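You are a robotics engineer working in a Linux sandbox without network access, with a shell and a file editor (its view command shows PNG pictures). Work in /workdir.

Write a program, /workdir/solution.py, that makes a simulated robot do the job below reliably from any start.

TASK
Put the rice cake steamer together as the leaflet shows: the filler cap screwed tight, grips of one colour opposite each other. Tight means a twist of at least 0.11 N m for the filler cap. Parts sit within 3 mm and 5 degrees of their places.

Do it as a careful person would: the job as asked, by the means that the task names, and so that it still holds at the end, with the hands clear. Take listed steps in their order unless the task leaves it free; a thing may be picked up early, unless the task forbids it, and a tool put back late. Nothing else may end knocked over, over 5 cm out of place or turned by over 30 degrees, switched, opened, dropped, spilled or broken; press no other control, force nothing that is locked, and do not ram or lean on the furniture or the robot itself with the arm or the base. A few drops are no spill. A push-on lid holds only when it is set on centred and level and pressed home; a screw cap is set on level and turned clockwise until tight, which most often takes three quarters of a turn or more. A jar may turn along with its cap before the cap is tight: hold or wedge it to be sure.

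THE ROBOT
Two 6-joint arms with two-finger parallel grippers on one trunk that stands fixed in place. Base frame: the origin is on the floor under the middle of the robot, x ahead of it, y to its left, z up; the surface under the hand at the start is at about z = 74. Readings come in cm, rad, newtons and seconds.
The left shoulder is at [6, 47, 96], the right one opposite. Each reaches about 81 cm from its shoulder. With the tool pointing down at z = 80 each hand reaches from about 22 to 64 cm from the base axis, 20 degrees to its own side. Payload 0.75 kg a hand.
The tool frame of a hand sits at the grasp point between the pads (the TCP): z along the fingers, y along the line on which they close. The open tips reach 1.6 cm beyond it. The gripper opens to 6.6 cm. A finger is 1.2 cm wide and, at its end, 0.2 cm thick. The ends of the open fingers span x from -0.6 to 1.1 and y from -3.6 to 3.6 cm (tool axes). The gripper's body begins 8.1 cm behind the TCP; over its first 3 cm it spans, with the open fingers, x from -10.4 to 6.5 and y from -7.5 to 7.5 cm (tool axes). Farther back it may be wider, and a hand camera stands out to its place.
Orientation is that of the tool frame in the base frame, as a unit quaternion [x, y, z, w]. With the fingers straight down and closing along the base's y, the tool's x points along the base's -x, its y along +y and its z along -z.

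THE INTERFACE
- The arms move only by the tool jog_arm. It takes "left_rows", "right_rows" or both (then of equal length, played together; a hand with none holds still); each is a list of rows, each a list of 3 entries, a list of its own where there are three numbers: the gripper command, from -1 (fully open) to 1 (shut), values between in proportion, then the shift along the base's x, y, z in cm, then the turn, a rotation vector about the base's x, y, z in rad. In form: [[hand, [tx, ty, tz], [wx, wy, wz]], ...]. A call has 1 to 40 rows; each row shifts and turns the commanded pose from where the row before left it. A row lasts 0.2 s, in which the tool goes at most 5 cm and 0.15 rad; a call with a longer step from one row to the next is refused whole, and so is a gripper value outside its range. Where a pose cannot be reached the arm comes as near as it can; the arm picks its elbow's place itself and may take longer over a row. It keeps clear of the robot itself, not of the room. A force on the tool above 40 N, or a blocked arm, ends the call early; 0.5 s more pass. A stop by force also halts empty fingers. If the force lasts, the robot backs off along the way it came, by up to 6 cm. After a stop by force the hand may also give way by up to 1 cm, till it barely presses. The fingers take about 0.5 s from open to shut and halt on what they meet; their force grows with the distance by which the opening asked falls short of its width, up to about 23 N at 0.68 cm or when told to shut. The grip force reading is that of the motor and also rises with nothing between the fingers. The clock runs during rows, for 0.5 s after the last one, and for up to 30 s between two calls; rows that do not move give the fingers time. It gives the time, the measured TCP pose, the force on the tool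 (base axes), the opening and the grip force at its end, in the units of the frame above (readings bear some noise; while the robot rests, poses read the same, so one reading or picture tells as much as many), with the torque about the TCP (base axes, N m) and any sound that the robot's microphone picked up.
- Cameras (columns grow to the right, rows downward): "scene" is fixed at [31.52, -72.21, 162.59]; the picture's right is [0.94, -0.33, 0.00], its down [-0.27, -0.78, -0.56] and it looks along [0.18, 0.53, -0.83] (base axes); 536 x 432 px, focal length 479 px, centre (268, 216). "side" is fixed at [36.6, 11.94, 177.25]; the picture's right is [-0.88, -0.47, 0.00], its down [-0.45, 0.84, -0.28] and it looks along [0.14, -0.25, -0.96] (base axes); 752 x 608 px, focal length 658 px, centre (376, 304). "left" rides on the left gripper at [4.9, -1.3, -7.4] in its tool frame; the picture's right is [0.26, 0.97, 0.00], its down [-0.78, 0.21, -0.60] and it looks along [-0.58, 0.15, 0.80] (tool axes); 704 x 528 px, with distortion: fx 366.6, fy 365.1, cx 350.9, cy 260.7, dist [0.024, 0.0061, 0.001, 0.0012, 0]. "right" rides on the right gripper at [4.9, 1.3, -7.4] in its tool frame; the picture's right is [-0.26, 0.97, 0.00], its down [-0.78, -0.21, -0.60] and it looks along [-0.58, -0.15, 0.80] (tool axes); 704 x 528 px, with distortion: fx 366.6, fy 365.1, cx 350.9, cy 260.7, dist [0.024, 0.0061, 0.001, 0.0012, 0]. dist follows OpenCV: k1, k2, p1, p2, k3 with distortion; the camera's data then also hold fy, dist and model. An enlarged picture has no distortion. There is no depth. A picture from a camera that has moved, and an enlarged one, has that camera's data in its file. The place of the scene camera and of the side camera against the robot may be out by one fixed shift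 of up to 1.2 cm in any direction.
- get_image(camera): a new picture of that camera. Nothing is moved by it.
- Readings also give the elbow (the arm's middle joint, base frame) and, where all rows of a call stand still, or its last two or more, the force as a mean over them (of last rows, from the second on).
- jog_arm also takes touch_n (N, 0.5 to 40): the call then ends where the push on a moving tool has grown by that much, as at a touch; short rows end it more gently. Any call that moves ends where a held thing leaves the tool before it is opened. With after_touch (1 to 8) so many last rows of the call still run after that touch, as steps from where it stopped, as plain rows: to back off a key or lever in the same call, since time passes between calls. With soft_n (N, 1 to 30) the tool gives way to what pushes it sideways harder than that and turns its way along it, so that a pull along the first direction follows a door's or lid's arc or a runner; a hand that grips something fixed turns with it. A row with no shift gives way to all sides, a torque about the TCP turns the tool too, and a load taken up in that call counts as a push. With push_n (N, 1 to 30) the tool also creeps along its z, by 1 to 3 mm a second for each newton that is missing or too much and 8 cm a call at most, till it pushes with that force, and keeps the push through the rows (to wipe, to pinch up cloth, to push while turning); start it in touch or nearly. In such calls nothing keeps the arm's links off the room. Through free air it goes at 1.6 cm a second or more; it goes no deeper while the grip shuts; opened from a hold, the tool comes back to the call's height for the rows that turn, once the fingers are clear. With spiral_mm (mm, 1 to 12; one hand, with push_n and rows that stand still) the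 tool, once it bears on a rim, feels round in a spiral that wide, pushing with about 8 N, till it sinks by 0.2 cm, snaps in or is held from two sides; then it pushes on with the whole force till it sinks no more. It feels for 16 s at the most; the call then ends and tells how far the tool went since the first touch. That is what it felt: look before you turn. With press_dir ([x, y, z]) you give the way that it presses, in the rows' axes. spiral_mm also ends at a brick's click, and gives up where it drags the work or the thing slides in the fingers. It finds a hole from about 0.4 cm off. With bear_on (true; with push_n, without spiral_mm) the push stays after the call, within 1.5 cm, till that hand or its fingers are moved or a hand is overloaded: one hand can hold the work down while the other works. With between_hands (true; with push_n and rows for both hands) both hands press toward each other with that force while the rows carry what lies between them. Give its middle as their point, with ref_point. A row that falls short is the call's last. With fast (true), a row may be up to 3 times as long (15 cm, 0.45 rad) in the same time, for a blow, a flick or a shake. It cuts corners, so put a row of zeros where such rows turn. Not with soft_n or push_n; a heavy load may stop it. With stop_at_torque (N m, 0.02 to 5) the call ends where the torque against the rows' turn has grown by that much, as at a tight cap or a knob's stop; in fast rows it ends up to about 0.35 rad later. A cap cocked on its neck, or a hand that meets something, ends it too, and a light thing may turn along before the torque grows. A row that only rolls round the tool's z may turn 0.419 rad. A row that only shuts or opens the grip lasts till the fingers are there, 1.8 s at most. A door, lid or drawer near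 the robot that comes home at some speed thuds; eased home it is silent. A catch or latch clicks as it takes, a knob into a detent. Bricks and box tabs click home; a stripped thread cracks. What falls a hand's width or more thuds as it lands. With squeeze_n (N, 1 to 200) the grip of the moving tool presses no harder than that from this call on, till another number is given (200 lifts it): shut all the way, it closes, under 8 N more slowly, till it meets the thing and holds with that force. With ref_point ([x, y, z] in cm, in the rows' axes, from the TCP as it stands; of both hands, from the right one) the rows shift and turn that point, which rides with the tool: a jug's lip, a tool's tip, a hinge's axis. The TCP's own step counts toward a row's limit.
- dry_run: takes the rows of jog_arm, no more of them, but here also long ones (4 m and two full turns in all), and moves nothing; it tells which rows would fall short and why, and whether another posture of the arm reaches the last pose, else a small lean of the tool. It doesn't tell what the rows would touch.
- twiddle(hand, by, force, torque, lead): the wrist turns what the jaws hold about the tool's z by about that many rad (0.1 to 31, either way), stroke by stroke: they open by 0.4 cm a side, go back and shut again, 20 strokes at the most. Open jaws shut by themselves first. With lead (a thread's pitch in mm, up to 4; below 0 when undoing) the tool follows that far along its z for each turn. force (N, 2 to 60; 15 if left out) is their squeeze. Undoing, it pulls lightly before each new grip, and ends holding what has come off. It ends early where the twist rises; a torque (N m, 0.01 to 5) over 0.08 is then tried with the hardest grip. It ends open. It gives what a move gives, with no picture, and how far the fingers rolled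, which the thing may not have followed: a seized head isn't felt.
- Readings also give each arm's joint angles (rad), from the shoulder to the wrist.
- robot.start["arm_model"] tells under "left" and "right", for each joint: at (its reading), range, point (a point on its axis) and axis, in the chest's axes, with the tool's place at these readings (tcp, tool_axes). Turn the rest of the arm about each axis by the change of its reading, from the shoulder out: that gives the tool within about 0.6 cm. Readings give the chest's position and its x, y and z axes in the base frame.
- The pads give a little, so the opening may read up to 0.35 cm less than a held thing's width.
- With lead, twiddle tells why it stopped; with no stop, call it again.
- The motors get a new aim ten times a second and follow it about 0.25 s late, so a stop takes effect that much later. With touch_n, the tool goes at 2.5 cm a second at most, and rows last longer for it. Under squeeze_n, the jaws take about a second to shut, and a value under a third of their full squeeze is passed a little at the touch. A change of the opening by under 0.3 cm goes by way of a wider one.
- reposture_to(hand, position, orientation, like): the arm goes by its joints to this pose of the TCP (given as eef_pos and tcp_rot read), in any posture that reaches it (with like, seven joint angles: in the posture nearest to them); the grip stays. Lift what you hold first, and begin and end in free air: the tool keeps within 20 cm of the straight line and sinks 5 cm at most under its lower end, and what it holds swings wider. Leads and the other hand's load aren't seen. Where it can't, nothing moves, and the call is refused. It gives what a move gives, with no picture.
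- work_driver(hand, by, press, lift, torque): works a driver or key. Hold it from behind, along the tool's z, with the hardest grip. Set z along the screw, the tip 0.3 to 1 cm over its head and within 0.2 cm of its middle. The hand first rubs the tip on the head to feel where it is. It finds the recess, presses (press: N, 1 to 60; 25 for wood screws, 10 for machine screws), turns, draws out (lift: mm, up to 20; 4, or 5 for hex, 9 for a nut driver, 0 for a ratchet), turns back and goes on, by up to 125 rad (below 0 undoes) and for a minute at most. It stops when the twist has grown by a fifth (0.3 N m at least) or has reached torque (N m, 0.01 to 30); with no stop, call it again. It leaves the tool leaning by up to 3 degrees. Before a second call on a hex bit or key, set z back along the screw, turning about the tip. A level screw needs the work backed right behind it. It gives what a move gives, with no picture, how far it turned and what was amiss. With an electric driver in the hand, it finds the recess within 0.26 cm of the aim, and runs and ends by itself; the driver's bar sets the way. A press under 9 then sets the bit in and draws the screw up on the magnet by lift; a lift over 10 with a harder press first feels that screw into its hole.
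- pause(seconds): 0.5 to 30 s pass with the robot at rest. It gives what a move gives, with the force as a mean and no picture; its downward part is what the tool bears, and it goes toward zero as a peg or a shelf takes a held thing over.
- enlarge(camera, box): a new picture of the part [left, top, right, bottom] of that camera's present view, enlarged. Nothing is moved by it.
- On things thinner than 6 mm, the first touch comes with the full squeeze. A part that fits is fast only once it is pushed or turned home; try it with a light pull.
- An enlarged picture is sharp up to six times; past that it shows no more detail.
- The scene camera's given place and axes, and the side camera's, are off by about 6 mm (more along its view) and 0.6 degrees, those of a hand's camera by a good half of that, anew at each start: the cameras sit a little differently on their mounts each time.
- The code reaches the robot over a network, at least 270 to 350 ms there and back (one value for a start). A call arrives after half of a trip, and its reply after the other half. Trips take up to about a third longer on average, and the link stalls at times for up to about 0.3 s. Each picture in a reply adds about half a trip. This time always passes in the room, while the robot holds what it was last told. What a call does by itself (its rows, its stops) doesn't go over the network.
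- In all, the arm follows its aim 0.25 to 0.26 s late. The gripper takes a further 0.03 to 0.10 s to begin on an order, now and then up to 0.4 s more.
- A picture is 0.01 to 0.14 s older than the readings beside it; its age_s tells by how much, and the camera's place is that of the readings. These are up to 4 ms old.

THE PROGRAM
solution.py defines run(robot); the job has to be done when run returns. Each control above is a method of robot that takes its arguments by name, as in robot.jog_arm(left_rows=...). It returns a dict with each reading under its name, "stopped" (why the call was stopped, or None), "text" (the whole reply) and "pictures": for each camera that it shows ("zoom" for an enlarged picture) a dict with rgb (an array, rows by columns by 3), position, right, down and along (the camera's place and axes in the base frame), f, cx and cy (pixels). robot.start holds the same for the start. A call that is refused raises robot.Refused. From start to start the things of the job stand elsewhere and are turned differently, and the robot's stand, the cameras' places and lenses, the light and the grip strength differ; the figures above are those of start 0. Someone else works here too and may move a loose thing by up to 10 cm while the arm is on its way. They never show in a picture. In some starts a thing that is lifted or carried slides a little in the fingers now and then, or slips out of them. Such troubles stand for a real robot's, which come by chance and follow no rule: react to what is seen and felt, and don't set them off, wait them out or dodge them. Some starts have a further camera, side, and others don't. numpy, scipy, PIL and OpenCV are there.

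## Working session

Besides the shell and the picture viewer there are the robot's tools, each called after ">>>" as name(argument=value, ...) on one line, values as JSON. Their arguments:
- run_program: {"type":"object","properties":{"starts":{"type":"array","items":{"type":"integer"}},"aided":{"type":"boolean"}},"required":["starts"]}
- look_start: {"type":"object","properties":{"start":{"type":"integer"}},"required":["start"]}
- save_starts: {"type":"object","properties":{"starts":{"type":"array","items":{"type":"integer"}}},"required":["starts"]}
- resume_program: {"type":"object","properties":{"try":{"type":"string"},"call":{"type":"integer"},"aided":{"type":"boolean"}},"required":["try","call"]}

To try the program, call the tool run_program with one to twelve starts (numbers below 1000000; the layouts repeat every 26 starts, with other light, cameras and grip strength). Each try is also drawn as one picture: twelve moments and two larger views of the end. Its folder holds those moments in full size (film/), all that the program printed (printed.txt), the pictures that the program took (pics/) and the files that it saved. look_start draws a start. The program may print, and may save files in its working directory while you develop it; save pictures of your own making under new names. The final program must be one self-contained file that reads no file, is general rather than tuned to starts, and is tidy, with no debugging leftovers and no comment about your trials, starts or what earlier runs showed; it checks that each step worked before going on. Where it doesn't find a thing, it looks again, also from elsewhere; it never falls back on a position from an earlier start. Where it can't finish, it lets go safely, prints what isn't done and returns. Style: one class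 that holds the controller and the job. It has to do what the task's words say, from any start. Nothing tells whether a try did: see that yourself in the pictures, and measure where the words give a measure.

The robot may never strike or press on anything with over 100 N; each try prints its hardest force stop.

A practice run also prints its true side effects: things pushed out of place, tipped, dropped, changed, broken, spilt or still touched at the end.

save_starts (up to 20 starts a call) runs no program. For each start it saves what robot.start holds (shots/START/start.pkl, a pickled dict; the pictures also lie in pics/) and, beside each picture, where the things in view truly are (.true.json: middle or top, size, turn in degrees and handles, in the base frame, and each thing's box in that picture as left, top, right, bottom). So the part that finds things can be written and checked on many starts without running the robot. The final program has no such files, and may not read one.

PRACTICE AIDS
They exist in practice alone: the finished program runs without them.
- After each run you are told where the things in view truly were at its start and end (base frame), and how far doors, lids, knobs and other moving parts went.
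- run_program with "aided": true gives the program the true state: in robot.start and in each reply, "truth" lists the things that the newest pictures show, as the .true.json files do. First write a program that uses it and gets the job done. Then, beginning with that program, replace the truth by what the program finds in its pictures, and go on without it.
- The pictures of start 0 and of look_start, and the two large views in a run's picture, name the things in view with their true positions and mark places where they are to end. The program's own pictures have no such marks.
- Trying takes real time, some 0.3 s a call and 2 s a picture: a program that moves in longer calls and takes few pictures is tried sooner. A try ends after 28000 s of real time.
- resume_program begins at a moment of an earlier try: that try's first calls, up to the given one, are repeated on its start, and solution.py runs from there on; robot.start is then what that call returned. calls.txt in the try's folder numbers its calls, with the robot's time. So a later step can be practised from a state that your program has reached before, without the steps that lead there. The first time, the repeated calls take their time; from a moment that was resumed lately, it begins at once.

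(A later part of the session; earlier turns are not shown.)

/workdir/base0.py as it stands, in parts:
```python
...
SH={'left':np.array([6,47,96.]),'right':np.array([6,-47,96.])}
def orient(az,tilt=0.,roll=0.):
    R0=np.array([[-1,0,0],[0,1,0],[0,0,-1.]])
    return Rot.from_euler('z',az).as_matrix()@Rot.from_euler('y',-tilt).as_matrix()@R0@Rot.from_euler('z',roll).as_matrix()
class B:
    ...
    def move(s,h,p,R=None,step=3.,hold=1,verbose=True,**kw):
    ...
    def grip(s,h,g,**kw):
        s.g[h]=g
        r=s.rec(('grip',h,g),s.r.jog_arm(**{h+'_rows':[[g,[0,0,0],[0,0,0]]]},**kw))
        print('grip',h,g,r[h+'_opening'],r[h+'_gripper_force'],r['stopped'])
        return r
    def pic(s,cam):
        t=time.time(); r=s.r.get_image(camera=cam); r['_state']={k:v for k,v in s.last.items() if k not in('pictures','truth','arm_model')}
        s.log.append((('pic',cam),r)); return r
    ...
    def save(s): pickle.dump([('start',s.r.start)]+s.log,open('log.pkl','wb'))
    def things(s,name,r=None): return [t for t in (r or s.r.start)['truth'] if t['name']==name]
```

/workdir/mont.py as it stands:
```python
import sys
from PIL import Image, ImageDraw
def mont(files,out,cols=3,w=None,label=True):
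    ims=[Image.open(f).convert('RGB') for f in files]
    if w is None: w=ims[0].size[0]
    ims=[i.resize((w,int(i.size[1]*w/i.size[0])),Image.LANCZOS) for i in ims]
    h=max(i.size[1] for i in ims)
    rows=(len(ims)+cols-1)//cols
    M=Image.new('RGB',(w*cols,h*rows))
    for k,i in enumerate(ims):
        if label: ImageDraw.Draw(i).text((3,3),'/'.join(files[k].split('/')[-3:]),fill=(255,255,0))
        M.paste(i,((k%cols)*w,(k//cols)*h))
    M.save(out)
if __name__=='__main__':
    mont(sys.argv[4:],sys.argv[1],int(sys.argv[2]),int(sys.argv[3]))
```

```bash
cd /workdir; cut -c1-220 runs/003*/printed.txt; ls runs/003*; P=runs/003_start1/pics; ls $P | grep png; python3 mont.py tmp/a.png 2 704 $(ls $P/*_right.png | tail -7 | head -6)
```

```text
move right [ 45. -25. 105.] err [-0.26 -0.11  0.09] rot [0.5  0.37 0.01] F [-9.7, -4.7, -4.8] T [0.05, -0.16, 0.02] open 6.59 None [] t 2.0 1.2
time_s: 2.0
left_eef_pos: [34.82, 6.04, 97.33]
left_tcp_rot: [0.0, 1.0, 0.005, -0.005]
left_contact_force: [-2.3, 1.9, -0.1]
left_torque: [-0.01, -0.07, 0.03]
left_opening: 6.59
left_gripper_force: 0.0
left_joint angles: [0.956, 0.534, 0.0, 1.086, 0.003, 1.536, 0.955]
left_elbow: [17.78, 30.32, 118.81]
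right_eef_pos: [44.74, -25.11, 105.09]
right_tcp_rot: [-0.254, 0.967, 0.005, -0.002]
right_contact_force: [-9.7, -4.7, -4.8]
right_torque: [0.05, -0.16, 0.02]
right_opening: 6.59
right_gripper_force: 0.2
right_joint angles: [0.51, 0.302, 0.0, 1.196, 0.01, 1.648, -0.003]
right_elbow: [18.8, -39.89, 122.9]
right joints allow a turn about the tool's z of: [2.967, -2.967]
chest position: [0.02, 0.01, 95.99]
chest axes: [[1.0, 0.0, 0.0], [0.0, 1.0, 0.0], [0.0, 0.0, 1.0]]
dict_keys(['stopped', 'text', 'time_s', 'left_eef_pos', 'left_tcp_rot', 'left_contact_force', 'left_torque', 'left_opening', 'left_gripper_force', 'left_joint angles', 'left_elbow', 'right_eef_pos', 'right_tcp_rot', 'rig
taken dict_keys(['stopped', 'text', 'taken', 'truth', 'pictures', '_state'])
right hand would fall short: row 1 (row 1: the arm is stretched; short by 20.7 cm and 0.0 rad; no clear posture reaches the last pose from here)
move right [ 50. -22.  98.] err [-0.42 -0.35  0.02] rot [ 0.27  0.78 -0.17] F [-9.9, -5.9, -3.0] T [-0.05, 0.18, 0.01] open 6.59 None [] t 4.7 1.2
move right [ 55. -22.  92.] err [-0.45 -0.05  0.07] rot [0.42 0.69 0.15] F [-12.6, -6.2, -2.0] T [-0.04, 0.13, 0.03] open 6.59 None [] t 6.9 1.4
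move right [ 44.  -27.4  85. ] err [-0.28 -0.31 -0.83] rot [-0.16  1.61 -0.32] F [8.6, 3.6, -1.5] T [-0.12, 0.13, -0.02] open 6.59 None [] t 9.5 2.7
move right [ 44.  -27.4  80. ] err [-0.02 -0.2   0.51] rot [ 0.64 -0.2  -0.32] F [1.2, 0.4, 2.8] T [-0.12, 0.13, 0.04] open 6.59 None [] t 11.5 1.2
move right [ 44.1 -27.4  80. ] err [-0.17 -0.21  0.4 ] rot [ 0.61 -0.09 -0.32] F [-1.5, -0.5, 2.5] T [-0.03, -0.04, 0.01] open 6.59 None [] t 13.0 0.8
move right [ 44.2 -27.4  80. ] err [-0.32 -0.24  0.31] rot [ 0.67  0.16 -0.21] F [-4.2, -2.5, 1.4] T [0.03, -0.1, 0.0] open 6.59 None [] t 14.1 0.7
move right [ 44.3 -27.4  80. ] err [-0.46 -0.26  0.19] rot [ 0.53  0.25 -0.21] F [-6.6, -3.5, 1.2] T [0.02, -0.15, 0.03] open 6.59 None [] t 15.1 0.7
move right [ 44.4 -27.4  80. ] err [-0.49 -0.22  0.22] rot [ 0.5   0.36 -0.1 ] F [-7.9, -4.2, 0.8] T [0.05, -0.14, 0.03] open 6.59 None [] t 16.2 0.7
move right [ 44.5 -27.4  80. ] err [-0.45 -0.19  0.22] rot [ 0.53  0.25 -0.1 ] F [-7.3, -4.1, 1.2] T [0.05, -0.14, -0.01] open 6.59 None [] t 17.3 0.7
move right [ 44.6 -27.4  80. ] err [-0.52 -0.18  0.23] rot [ 0.53  0.25 -0.1 ] F [-7.2, -3.1, 1.6] T [0.05, -0.13, 0.01] open 6.59 None [] t 18.3 1.3
move right [ 44.5 -27.4  80. ] err [-0.4  -0.18  0.24] rot [ 0.53  0.25 -0.21] F [-4.1, -2.1, 1.4] T [0.03, -0.1, 0.03] open 6.59 None [] t 19.4 0.8
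move right [ 44.4 -27.4  80. ] err [-0.31 -0.17  0.24] rot [ 0.53  0.25 -0.21] F [-0.4, 0.2, 1.8] T [-0.07, -0.01, 0.03] open 6.59 None [] t 20.4 0.7
move right [ 44.3 -27.4  80. ] err [-0.22 -0.17  0.23] rot [ 0.53  0.25 -0.21] F [-0.9, 0.4, 0.2] T [-0.05, 0.01, 0.04] open 6.59 None [] t 21.5 0.9
move right [ 44.2 -27.4  80. ] err [-0.13 -0.18  0.22] rot [ 0.53  0.25 -0.21] F [3.0, 1.7, 2.2] T [-0.07, 0.11, 0.0] open 6.59 None [] t 22.6 0.9
move right [ 44.1 -27.4  80. ] err [-0.09 -0.2   0.15] rot [ 0.5   0.36 -0.21] F [3.7, 1.3, 1.6] T [-0.11, 0.15, 0.0] open 6.59 None [] t 23.6 1.4
move right [ 44.  -27.4  80. ] err [-0.15 -0.26  0.04] rot [ 0.48  0.47 -0.1 ] F [4.1, 1.5, 0.7] T [-0.1, 0.12, 0.07] open 6.59 None [] t 24.7 0.7
move right [ 44.  -27.3  80. ] err [-0.26 -0.25  0.01] rot [ 0.34  0.55 -0.1 ] F [3.5, 1.9, 0.3] T [-0.06, 0.09, 0.03] open 6.59 None [] t 25.7 0.8
move right [ 44.  -27.2  80. ] err [-0.29 -0.33  0.  ] rot [ 0.34  0.55 -0.1 ] F [0.0, -0.8, 1.1] T [-0.01, 0.07, 0.01] open 6.59 None [] t 26.8 0.8
move right [ 44.  -27.1  80. ] err [-0.36 -0.31 -0.01] rot [ 0.34  0.55 -0.1 ] F [-1.5, -1.9, -0.9] T [0.02, -0.08, -0.01] open 6.59 None [] t 27.8 0.9
move right [ 44. -27.  80.] err [-0.4  -0.34  0.01] rot [ 0.34  0.55 -0.1 ] F [-1.7, -0.9, 0.6] T [-0.03, 0.04, 0.04] open 6.59 None [] t 28.9 1.4
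move right [ 44.  -26.9  80. ] err [-0.44 -0.33  0.  ] rot [ 0.34  0.55 -0.1 ] F [-2.4, -1.1, 0.6] T [-0.04, 0.01, 0.03] open 6.59 None [] t 29.9 1.1
move right [ 44.  -26.8  80. ] err [-0.44 -0.4   0.  ] rot [ 0.34  0.55 -0.1 ] F [-3.8, -1.3, 0.5] T [0.01, -0.12, -0.01] open 6.59 None [] t 31.0 1.2
move right [ 44.  -26.9  80. ] err [-0.43 -0.28  0.01] rot [ 0.34  0.55 -0.1 ] F [-2.4, -0.9, -0.2] T [0.02, -0.09, 0.03] open 6.59 None [] t 32.0 0.8
move right [ 44. -27.  80.] err [-0.42 -0.18  0.01] rot [ 0.34  0.55 -0.1 ] F [0.5, 0.1, -0.5] T [-0.05, -0.01, 0.01] open 6.59 None [] t 33.1 0.9
move right [ 44.  -27.1  80. ] err [-0.4  -0.12  0.01] rot [ 0.34  0.55 -0.1 ] F [0.2, 0.4, 0.4] T [-0.03, -0.01, 0.0] open 6.59 None [] t 34.1 1.5
move right [ 44.  -27.2  80. ] err [-0.4  -0.03  0.01] rot [ 0.34  0.55 -0.1 ] F [0.7, 0.6, 0.1] T [-0.05, -0.01, -0.02] open 6.59 None [] t 35.2 1.0
move right [ 44.  -27.3  80. ] err [-0.36 -0.07  0.  ] rot [ 0.34  0.55 -0.1 ] F [2.8, 1.2, 0.6] T [-0.07, 0.07, 0.03] open 6.59 None [] t 36.2 0.8
move right [ 44.  -27.4  80. ] err [-0.35 -0.02 -0.02] rot [ 0.34  0.55 -0.1 ] F [3.5, 2.7, 0.7] T [-0.07, 0.16, -0.01] open 6.59 None [] t 37.3 0.8
move right [ 44.  -27.4  80.2] err [-0.32 -0.07 -0.25] rot [ 0.34  0.55 -0.1 ] F [2.0, 1.8, -0.5] T [0.06, -0.12, -0.04] open 6.59 None [] t 38.3 1.0
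move right [ 44.  -27.4  80.4] err [-0.38 -0.11 -0.44] rot [ 0.31  0.66 -0.1 ] F [3.0, 2.4, -1.7] T [0.07, -0.12, 0.03] open 6.59 None [] t 39.4 1.5
move right [ 44.  -27.4  80.6] err [-0.47 -0.21 -0.65] rot [ 0.12  0.97 -0.1 ] F [2.7, 2.4, -2.3] T [0.1, -0.16, -0.02] open 6.59 None [] t 40.5 1.0
move right [ 44.  -27.4  80.8] err [-0.56 -0.26 -0.84] rot [ 0.04  1.31 -0.1 ] F [1.7, 1.0, -2.5] T [0.06, -0.19, -0.02] open 6.59 None [] t 41.5 0.8
move right [ 44.  -27.4  81. ] err [-0.68 -0.32 -1.02] rot [-0.16  1.61 -0.1 ] F [1.0, 0.1, -3.0] T [0.09, -0.13, -0.01] open 6.59 None [] t 42.6 0.8
move right [ 44.  -27.4  81.2] err [-0.74 -0.34 -1.12] rot [-0.21  1.84 -0.1 ] F [2.1, 1.5, -4.1] T [0.06, -0.13, 0.02] open 6.59 None [] t 43.6 1.0
move right [ 44.  -27.4  81. ] err [-0.73 -0.34 -0.89] rot [-0.18  1.72 -0.1 ] F [2.5, 2.4, -2.4] T [-0.05, 0.07, 0.02] open 6.59 None [] t 44.6 1.6
move right [ 44.  -27.4  80.8] err [-0.64 -0.31 -0.65] rot [-0.13  1.5  -0.1 ] F [2.8, 1.1, -2.5] T [-0.09, 0.14, -0.02] open 6.59 None [] t 45.7 1.0
move right [ 44.  -27.4  80.6] err [-0.56 -0.27 -0.46] rot [ 0.04  1.31 -0.1 ] F [2.4, 1.8, -0.7] T [-0.07, 0.19, 0.0] open 6.59 None [] t 46.8 1.0
move right [ 44.  -27.4  80.4] err [-0.39 -0.2  -0.24] rot [ 0.28  0.78 -0.21] F [4.5, 2.2, -0.2] T [-0.06, 0.14, -0.01] open 6.59 None [] t 47.9 1.0
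move right [ 44.  -27.4  80.2] err [-0.34 -0.17 -0.04] rot [ 0.31  0.67 -0.21] F [2.1, 2.3, 0.6] T [-0.1, 0.15, 0.01] open 6.59 None [] t 48.9 0.9
move right [ 44.  -27.4  80. ] err [-0.31 -0.16  0.15] rot [ 0.45  0.58 -0.21] F [1.1, 0.6, 2.2] T [-0.07, 0.19, 0.02] open 6.59 None [] t 50.0 1.7
move right [ 44.  -27.4  95. ] err [-0.3  -0.07 -1.3 ] rot [-0.26  2.06  0.01] F [0.0, -0.5, -4.5] T [0.1, -0.14, -0.05] open 6.59 None [] t 52.0 1.9
move right [ 44.9 -37.5  92. ] err [-0.18 -0.02 -0.82] rot [ 0.32  1.61 -0.1 ] F [8.6, 2.5, -0.2] T [-0.08, 0.14, 0.01] open 6.59 None [] t 53.9 1.3
grip right 1 0.0 24.9 None
calls.txt
film
film.png
log.pkl
pics
printed.txt
solution.py
000_left.png
000_right.png
000_scene.png
000_side.png
002_right.png
005_right.png
008_right.png
010_right.png
013_right.png
059_right.png
062_right.png
063_scene.png
064_side.png
```

View /workdir/tmp/a.png

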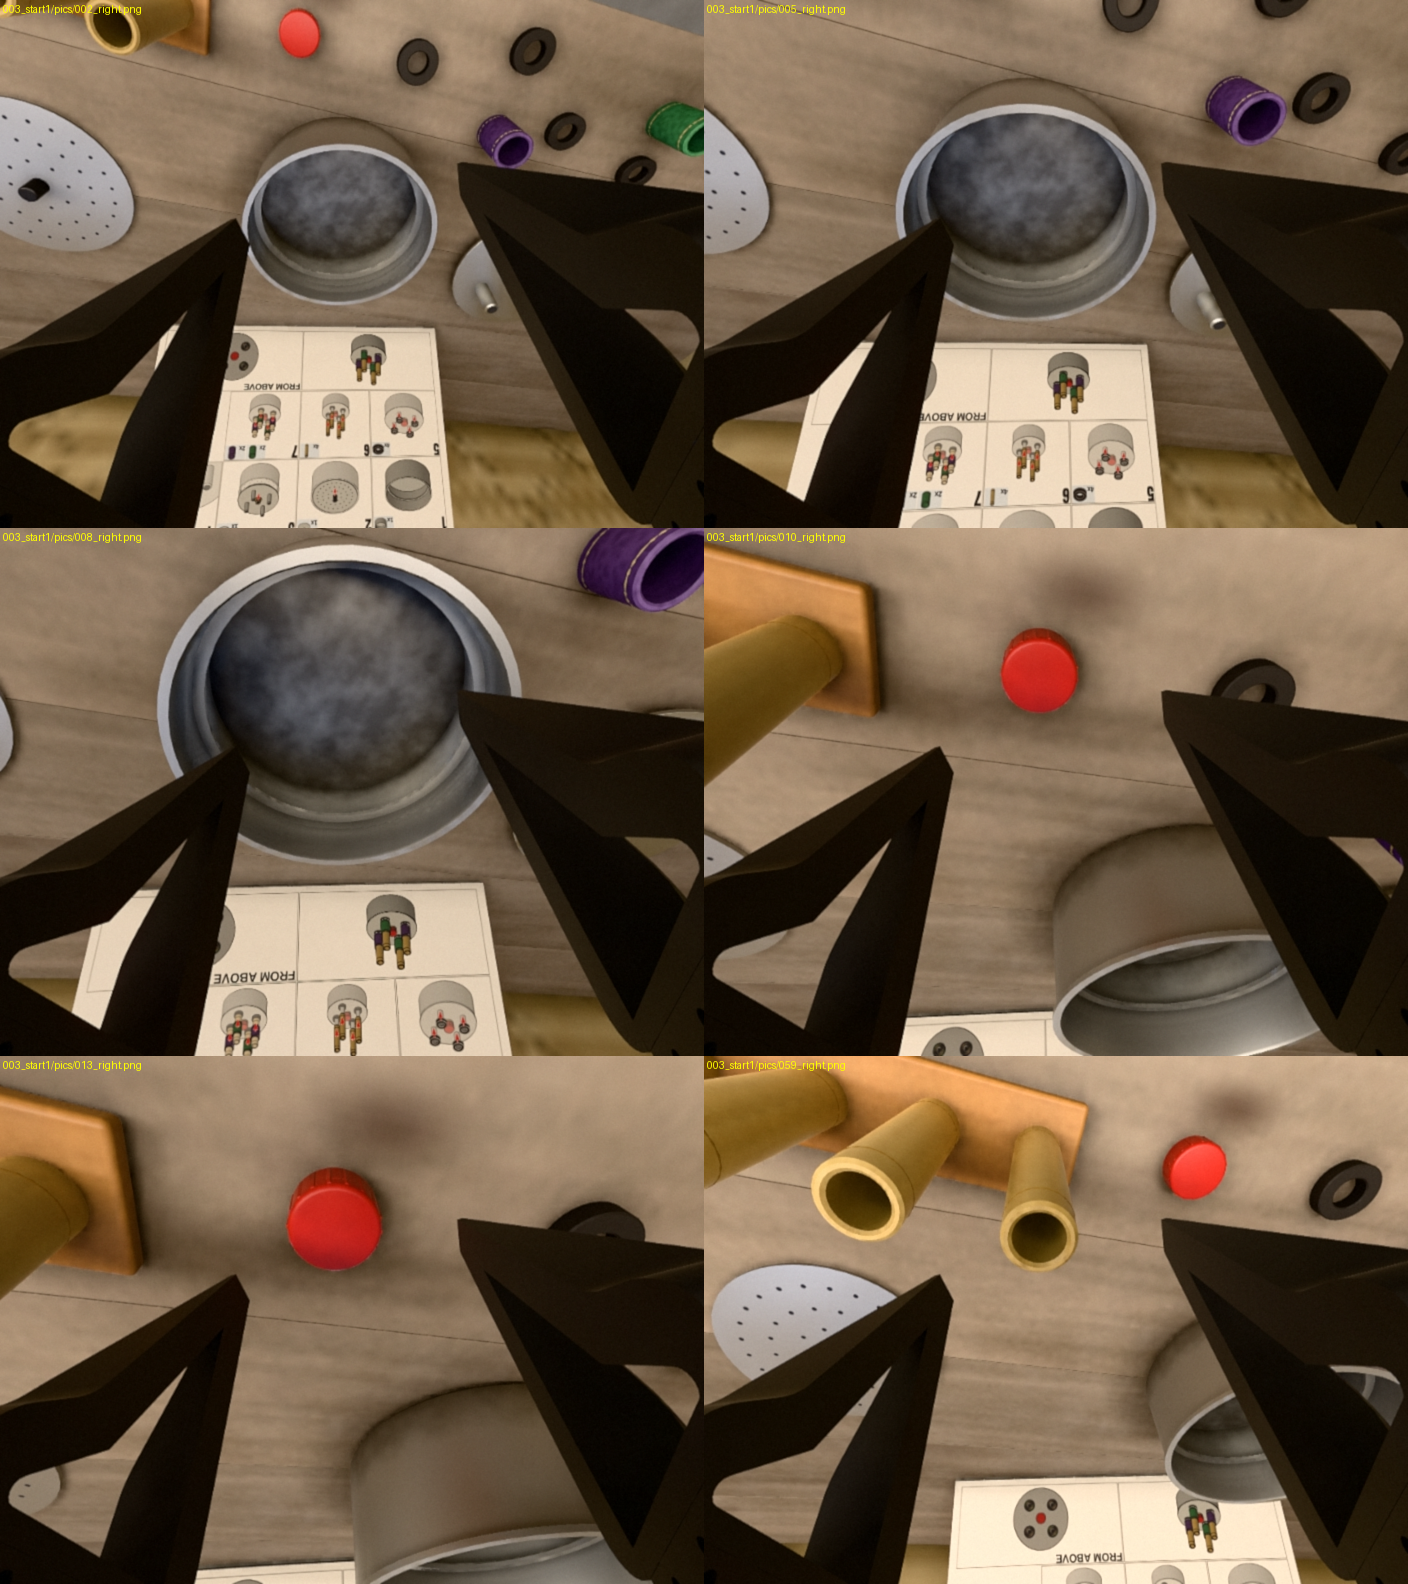

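View /workdir/runs/003_start1/film.png

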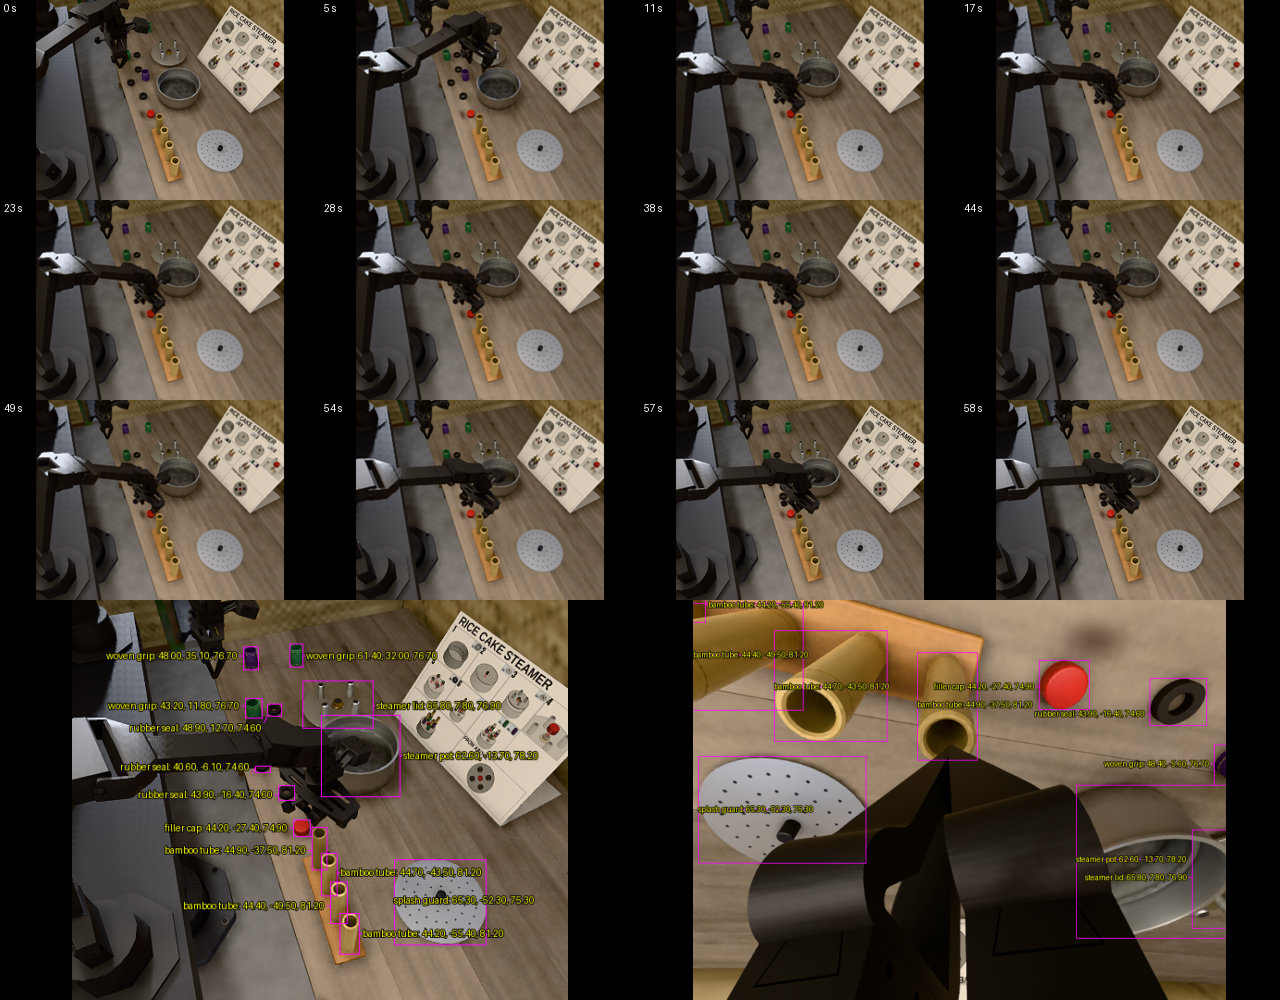

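```bash
cd /workdir; python3 - <<'EOF'
import pickle,numpy as np
L=pickle.load(open('runs/003_start1/log.pkl','rb'))
for tag,r in L[:14]:
    print(tag if isinstance(tag,str) else tag[:3], r.get('time_s'), [t['centre'] for t in r.get('truth',[]) if 'pot' in t['name']], len(r.get('truth',[])))
tag,r=L[2]; print({k:v for k,v in r['pictures']['right'].items() if k!='rgb'}); print(r['taken'])
EOF
cat runs/003_start1/calls.txt | cut -c1-200 | head -12
```

```text
start 0.0 [[59.8, -20.3, 78.2]] 16
('move', 'right', array([ 45., -25., 105.])) 2.0 [[59.8, -20.3, 78.2]] 16
('pic', 'right') None [[59.8, -20.3, 78.2]] 16
('move', 'right', array([ 50., -22.,  98.])) 4.7 [[59.8, -20.3, 78.2]] 16
('pic', 'right') None [[59.8, -20.3, 78.2]] 16
('move', 'right', array([ 55., -22.,  92.])) 6.9 [[59.8, -20.3, 78.2]] 16
('pic', 'right') None [[59.8, -20.3, 78.2]] 16
('move', 'right', array([ 44. , -27.4,  85. ])) 9.5 [[62.6, -13.7, 78.2]] 16
('pic', 'right') None [[62.6, -13.7, 78.2]] 16
('move', 'right', array([ 44. , -27.4,  80. ])) 11.5 [[62.6, -13.7, 78.2]] 16
('pic', 'right') None [[62.6, -13.7, 78.2]] 16
('move', 'right', array([ 44.1, -27.4,  80. ])) 13.0 [[62.6, -13.7, 78.2]] 16
('move', 'right', array([ 44.2, -27.4,  80. ])) 14.1 [[62.6, -13.7, 78.2]] 16
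('move', 'right', array([ 44.3, -27.4,  80. ])) 15.1 [[62.6, -13.7, 78.2]] 16
{'position': array([ 40.19, -26.33, 112.29]), 'right': array([-0.2508,  0.968 ,  0.0096]), 'down': array([0.781 , 0.1965, 0.5927]), 'along': array([ 0.5719,  0.1562, -0.8053]), 'f': 366.6, 'cx': 350.9, 'cy': 260.7, 'fy': 365.1, 'dist': array([0.024 , 0.0061, 0.001 , 0.0012, 0.    ]), 'model': 'radial', 'age_s': 0.026}

1 2.0 s jog_arm
2 2.3 s get_image
3 2.9 s dry_run
4 4.7 s jog_arm
5 5.1 s get_image
6 6.9 s jog_arm
7 7.3 s get_image
8 9.5 s jog_arm
9 9.9 s get_image
10 11.5 s jog_arm
11 11.8 s get_image
12 13.0 s jog_arm
```

```bash
cd /workdir; cat > e2.py <<'EOF'
def run(robot):
    b=B(robot); h='right'
    try:
        c=np.array(b.things('steamer pot')[0]['centre'])
        d=np.array([-0.55,-0.83,0]); d/=np.linalg.norm(d)
        p=c+d*9.45; p[2]=90
        az=np.arctan2(-d[1],-d[0])
        b.move(h,[p[0]-6,p[1]-6,98],orient(b.az(h,p))); r=b.pic(h)
        b.move(h,p,orient(az,0,np.pi/2)); r=b.pic(h)
        c=np.array(b.things('steamer pot',r)[0]['centre']); p=c+d*9.45; p[2]=88
        b.move(h,p); b.pic(h)
        p[2]=81.5; b.move(h,p,step=1.5); b.pic(h)
        b.grip(h,1); r=b.pic('scene'); print(b.things('steamer pot',r))
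        for i in range(4):
            p=p+d*2.2; b.move(h,p,step=.6); r=b.pic('scene'); print(b.things('steamer pot',r))
        for i in range(3):
            p=p+[0,0,1.5]; b.move(h,p,step=.5); r=b.pic('scene'); print(b.things('steamer pot',r))
        p[2]=81.5; b.move(h,p,step=.5)
        b.grip(h,-1); p[2]=95; b.move(h,p)
    finally: b.save()
EOF
cat base0.py e2.py > solution.py
```

```text
(no output)
```

>>> run_program(starts=[2], aided=true)

```text
start 2: the program ran to its end; ended at 34 s after 27 calls; force stops 0; side effects: none; picture: runs/004_start2/film.png
truly, at the start (base frame, cm): steamer pot middle [59.1, -7.9, 78.2], turned -106.0 degrees; splash guard middle [71.3, -43.0, 75.3], turned -82.0 degrees; steamer lid middle [58.1, 16.8, 76.9], turned 85.0 degrees; rubber seal middle [42.7, -10.2, 74.6], turned -65.0 degrees; bamboo tube middle [42.6, -37.7, 81.2], turned -81.0 degrees; woven grip middle [35.5, 8.4, 76.7], turned -65.0 degrees; rubber seal middle [37.2, 17.9, 74.6], turned 43.0 degrees; bamboo tube middle [43.6, -43.7, 81.2], turned -81.0 degrees; woven grip middle [52.6, 47.2, 76.7], turned 110.0 degrees; rubber seal middle [37.0, -18.1, 74.6], turned -145.0 degrees; bamboo tube middle [44.5, -49.6, 81.2], turned -81.0 degrees; woven grip middle [46.6, 34.2, 76.7], turned -126.0 degrees; rubber seal middle [58.2, -27.8, 74.6], turned 1.0 degrees; bamboo tube middle [45.4, -55.5, 81.2], turned -81.0 degrees; woven grip middle [38.3, -0.1, 76.7], turned 154.0 degrees; filler cap middle [32.8, -34.4, 74.9], turned -14.0 degrees
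truly, at the end (base frame, cm): steamer pot middle [54.7, -16.1, 78.2], turned -111.0 degrees; splash guard middle [71.3, -43.0, 75.3], turned -82.0 degrees; steamer lid middle [58.1, 16.8, 76.9], turned 85.0 degrees; rubber seal middle [42.7, -10.2, 74.6], turned -65.0 degrees; bamboo tube middle [42.6, -37.7, 81.2], turned -81.0 degrees; woven grip middle [35.5, 8.4, 76.7], turned -65.0 degrees; rubber seal middle [37.2, 17.9, 74.6], turned 43.0 degrees; bamboo tube middle [43.6, -43.7, 81.2], turned -81.0 degrees; woven grip middle [52.6, 47.2, 76.7], turned 110.0 degrees; rubber seal middle [37.0, -18.1, 74.6], turned -145.0 degrees; bamboo tube middle [44.5, -49.6, 81.2], turned -81.0 degrees; woven grip middle [46.6, 34.2, 76.7], turned -126.0 degrees; rubber seal middle [58.2, -27.8, 74.6], turned 1.0 degrees; bamboo tube middle [45.4, -55.5, 81.2], turned -81.0 degrees; woven grip middle [38.3, -0.1, 76.7], turned 154.0 degrees; filler cap middle [32.8, -34.4, 74.9], turned -14.0 degrees
teamer pot', 'centre': [59.3, -8.4, 78.3], 'size': [19.4, 19.4, 8.5], 'yaw': -109.0, 'tilt': 0, 'foot_top_z': [74.0, 82.5]}]
move right [ 52.66 -17.61  81.5 ] err [-0.11  0.59  0.1 ] rot [ 0.13 -0.76  0.18] F [12.3, 10.2, 7.5] T [-0.18, 0.3, -0.08] open 0.44 None [] t 13.8 2.7
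[{'name': 'steamer pot', 'centre': [58.3, -9.6, 78.6], 'size': [19.4, 19.4, 8.5], 'yaw': -110.0, 'tilt': 2, 'foot_top_z': [73.9, 83.3]}]
move right [ 51.45 -19.45  81.5 ] err [-0.15  0.65  0.11] rot [ 0.21 -0.9   0.18] F [9.6, 9.1, 7.4] T [-0.12, 0.32, -0.08] open 0.44 None [] t 16.1 1.9
[{'name': 'steamer pot', 'centre': [57.1, -11.4, 78.6], 'size': [19.4, 19.4, 8.5], 'yaw': -110.0, 'tilt': 2, 'foot_top_z': [73.9, 83.4]}]
move right [ 50.23 -21.28  81.5 ] err [-0.09  0.58  0.13] rot [ 0.13 -0.76  0.29] F [10.0, 9.2, 7.0] T [-0.13, 0.36, -0.05] open 0.44 None [] t 18.4 2.5
[{'name': 'steamer pot', 'centre': [55.9, -13.3, 78.6], 'size': [19.4, 19.4, 8.5], 'yaw': -110.0, 'tilt': 2, 'foot_top_z': [73.9, 83.3]}]
move right [ 49.02 -23.11  81.5 ] err [-0.11  0.56  0.15] rot [ 0.16 -0.65  0.18] F [10.3, 8.8, 7.1] T [-0.12, 0.35, -0.08] open 0.44 None [] t 20.8 2.1
[{'name': 'steamer pot', 'centre': [54.8, -15.2, 78.6], 'size': [19.4, 19.4, 8.5], 'yaw': -111.0, 'tilt': 2, 'foot_top_z': [73.9, 83.3]}]
move right [ 49.02 -23.11  83.  ] err [-0.51 -0.12 -1.31] rot [-1.07  0.8   0.18] F [3.2, 3.0, -4.5] T [-0.13, -0.07, -0.04] open 0.44 None [] t 22.9 1.8
[{'name': 'steamer pot', 'centre': [54.2, -16.0, 78.3], 'size': [19.4, 19.4, 8.5], 'yaw': -111.0, 'tilt': 0, 'foot_top_z': [74.0, 82.5]}]
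move right [ 49.02 -23.11  84.5 ] err [-0.95 -0.5  -2.51] rot [-1.95  2.26  0.18] F [-0.5, 0.1, -9.9] T [-0.1, -0.08, -0.03] open 0.44 None [] t 24.9 1.8
[{'name': 'steamer pot', 'centre': [53.7, -16.3, 78.4], 'size': [19.4, 19.4, 8.5], 'yaw': -110.0, 'tilt': 1, 'foot_top_z': [73.9, 82.9]}]
move right [ 49.02 -23.11  86.  ] err [-1.08 -0.56 -3.02] rot [-2.37  2.87  0.14] F [-0.3, 0.5, -10.4] T [-0.27, 0.13, -0.03] open 0.52 None [] t 27.0 2.6
[{'name': 'steamer pot', 'centre': [53.5, -16.5, 78.9], 'size': [19.4, 19.4, 8.5], 'yaw': -111.0, 'tilt': 4, 'foot_top_z': [73.8, 84.0]}]
move right [ 49.02 -23.11  81.5 ] err [-0.13 -0.18  0.22] rot [-0.65 -0.16 -0.08] F [0.8, -0.6, 8.0] T [-0.26, 0.53, -0.07] open 0.48 None [] t 30.3 3.2
grip right -1 6.59 0.1 None
move right [ 49.02 -23.11  95.  ] err [-0.27 -0.13 -1.92] rot [-1.32  1.59  0.03] F [-1.0, -1.0, -4.5] T [0.07, -0.19, -0.02] open 6.59 None [] t 33.8 1.5
```

```bash
cd /workdir; R=$(ls -d runs/* | tail -1); echo $R; cut -c1-220 $R/printed.txt; python3 mont.py tmp/a.png 2 704 $(ls $R/pics/*_right.png | tail -4) $(ls $R/pics/*_scene.png | tail -2)
```

```text
runs/004_start2
move right [ 47.88 -21.78  98.  ] err [-0.19  0.05  0.06] rot [0.34 0.46 0.14] F [-8.9, -5.3, -2.7] T [0.05, -0.19, -0.02] open 6.59 None [] t 1.9 1.3
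move right [ 53.88 -15.78  90.  ] err [-0.06 -0.28 -0.19] rot [-0.61 -0.05  0.18] F [-11.2, -7.9, -1.0] T [0.04, -0.02, 0.0] open 6.59 None [] t 5.4 2.2
move right [ 53.88 -15.78  88.  ] err [ 0.07 -0.18  0.15] rot [-0.35 -0.37  0.07] F [1.1, 1.1, 2.0] T [-0.06, 0.16, 0.02] open 6.59 None [] t 7.1 1.4
move right [ 53.88 -15.78  81.5 ] err [-0.03 -0.02  0.27] rot [-0.27 -0.52  0.18] F [3.7, 1.8, 2.9] T [-0.08, 0.17, 0.01] open 6.59 None [] t 9.6 1.5
grip right 1 0.48 27.1 None
[{'name': 'steamer pot', 'centre': [59.3, -8.4, 78.3], 'size': [19.4, 19.4, 8.5], 'yaw': -109.0, 'tilt': 0, 'foot_top_z': [74.0, 82.5]}]
move right [ 52.66 -17.61  81.5 ] err [-0.11  0.59  0.1 ] rot [ 0.13 -0.76  0.18] F [12.3, 10.2, 7.5] T [-0.18, 0.3, -0.08] open 0.44 None [] t 13.8 2.7
[{'name': 'steamer pot', 'centre': [58.3, -9.6, 78.6], 'size': [19.4, 19.4, 8.5], 'yaw': -110.0, 'tilt': 2, 'foot_top_z': [73.9, 83.3]}]
move right [ 51.45 -19.45  81.5 ] err [-0.15  0.65  0.11] rot [ 0.21 -0.9   0.18] F [9.6, 9.1, 7.4] T [-0.12, 0.32, -0.08] open 0.44 None [] t 16.1 1.9
[{'name': 'steamer pot', 'centre': [57.1, -11.4, 78.6], 'size': [19.4, 19.4, 8.5], 'yaw': -110.0, 'tilt': 2, 'foot_top_z': [73.9, 83.4]}]
move right [ 50.23 -21.28  81.5 ] err [-0.09  0.58  0.13] rot [ 0.13 -0.76  0.29] F [10.0, 9.2, 7.0] T [-0.13, 0.36, -0.05] open 0.44 None [] t 18.4 2.5
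[{'name': 'steamer pot', 'centre': [55.9, -13.3, 78.6], 'size': [19.4, 19.4, 8.5], 'yaw': -110.0, 'tilt': 2, 'foot_top_z': [73.9, 83.3]}]
move right [ 49.02 -23.11  81.5 ] err [-0.11  0.56  0.15] rot [ 0.16 -0.65  0.18] F [10.3, 8.8, 7.1] T [-0.12, 0.35, -0.08] open 0.44 None [] t 20.8 2.1
[{'name': 'steamer pot', 'centre': [54.8, -15.2, 78.6], 'size': [19.4, 19.4, 8.5], 'yaw': -111.0, 'tilt': 2, 'foot_top_z': [73.9, 83.3]}]
move right [ 49.02 -23.11  83.  ] err [-0.51 -0.12 -1.31] rot [-1.07  0.8   0.18] F [3.2, 3.0, -4.5] T [-0.13, -0.07, -0.04] open 0.44 None [] t 22.9 1.8
[{'name': 'steamer pot', 'centre': [54.2, -16.0, 78.3], 'size': [19.4, 19.4, 8.5], 'yaw': -111.0, 'tilt': 0, 'foot_top_z': [74.0, 82.5]}]
move right [ 49.02 -23.11  84.5 ] err [-0.95 -0.5  -2.51] rot [-1.95  2.26  0.18] F [-0.5, 0.1, -9.9] T [-0.1, -0.08, -0.03] open 0.44 None [] t 24.9 1.8
[{'name': 'steamer pot', 'centre': [53.7, -16.3, 78.4], 'size': [19.4, 19.4, 8.5], 'yaw': -110.0, 'tilt': 1, 'foot_top_z': [73.9, 82.9]}]
move right [ 49.02 -23.11  86.  ] err [-1.08 -0.56 -3.02] rot [-2.37  2.87  0.14] F [-0.3, 0.5, -10.4] T [-0.27, 0.13, -0.03] open 0.52 None [] t 27.0 2.6
[{'name': 'steamer pot', 'centre': [53.5, -16.5, 78.9], 'size': [19.4, 19.4, 8.5], 'yaw': -111.0, 'tilt': 4, 'foot_top_z': [73.8, 84.0]}]
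move right [ 49.02 -23.11  81.5 ] err [-0.13 -0.18  0.22] rot [-0.65 -0.16 -0.08] F [0.8, -0.6, 8.0] T [-0.26, 0.53, -0.07] open 0.48 None [] t 30.3 3.2
grip right -1 6.59 0.1 None
move right [ 49.02 -23.11  95.  ] err [-0.27 -0.13 -1.92] rot [-1.32  1.59  0.03] F [-1.0, -1.0, -4.5] T [0.07, -0.19, -0.02] open 6.59 None [] t 33.8 1.5
```

View /workdir/tmp/a.png

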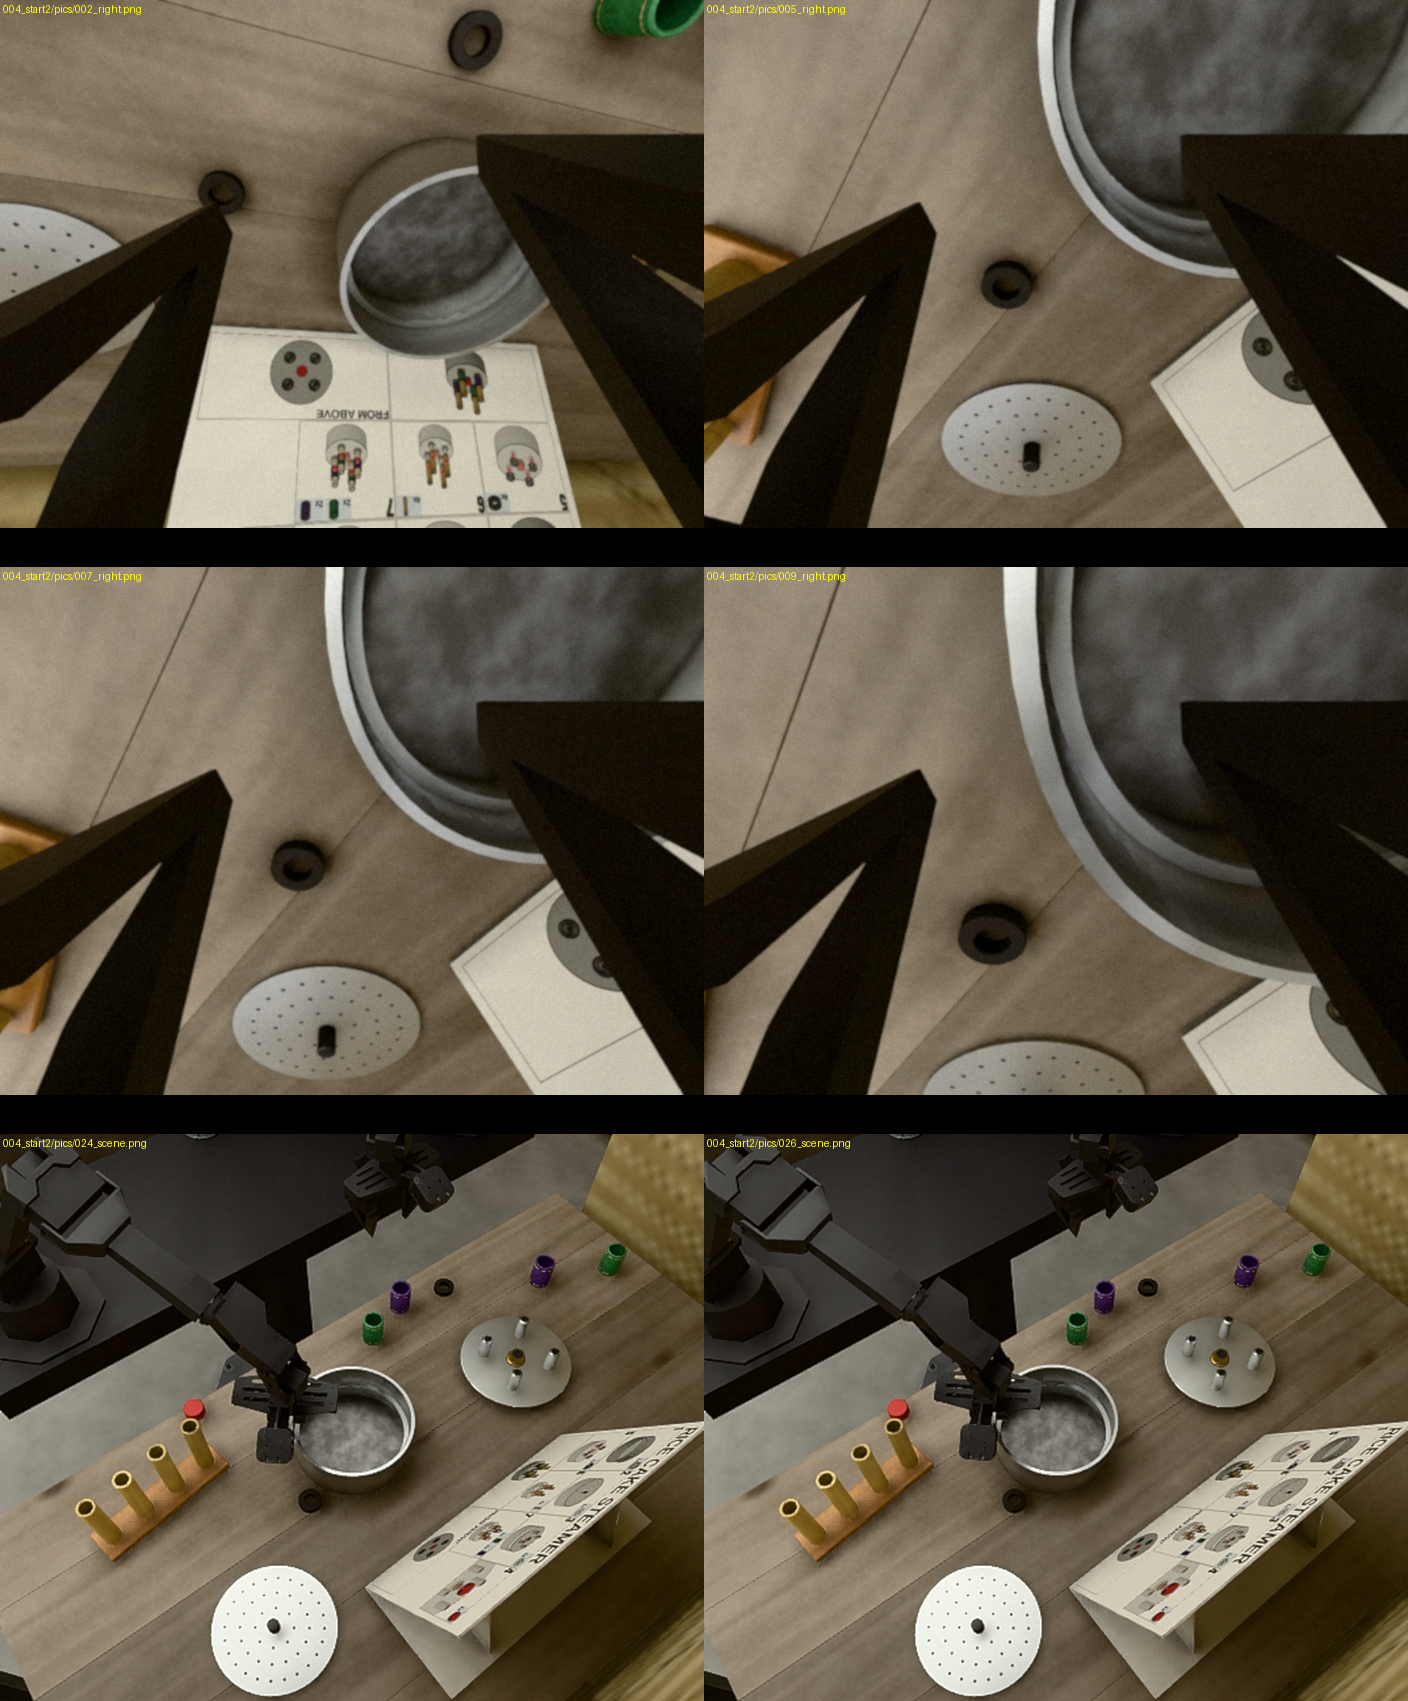

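```bash
cd /workdir; cat > e3.py <<'EOF'
def run(robot):
    b=B(robot)
    try:
        for h,sg,big in (('right',-1,'splash guard'),('left',1,'steamer lid')):
            o='left' if h=='right' else 'right'
            p=[30,-sg*45,108]; b.move(o,p,orient(b.az(o,p)))
            c=np.array(b.things(big)[0]['centre']); a=b.az(h,c); u=np.array([np.cos(a),np.sin(a),0]); v=np.array([-u[1],u[0],0])
            rc=np.linalg.norm((c-SH[h])[:2])
            for r,z,tilt,roll,side in ((38,110,0,0,0),(48,100,0,0,0),(52,92,0,0,0),(56,98,20,0,0),(62,94,20,0,0),(min(rc-6,64),91,30,0,0),(min(rc,68),92,35,0,0),(52,96,0,.9,9),(52,96,0,-.9,-9),(54,96,0,1.57,14),(54,96,0,-1.57,-14),(45,100,-10,0,0)):
                p=SH[h]+u*r+v*side; p[2]=z
                b.move(h,p,orient(b.az(h,p),np.radians(tilt),roll)); b.pic(h)
    finally: b.save()
EOF
cat base0.py e3.py > solution.py
```

```text
(no output)
```

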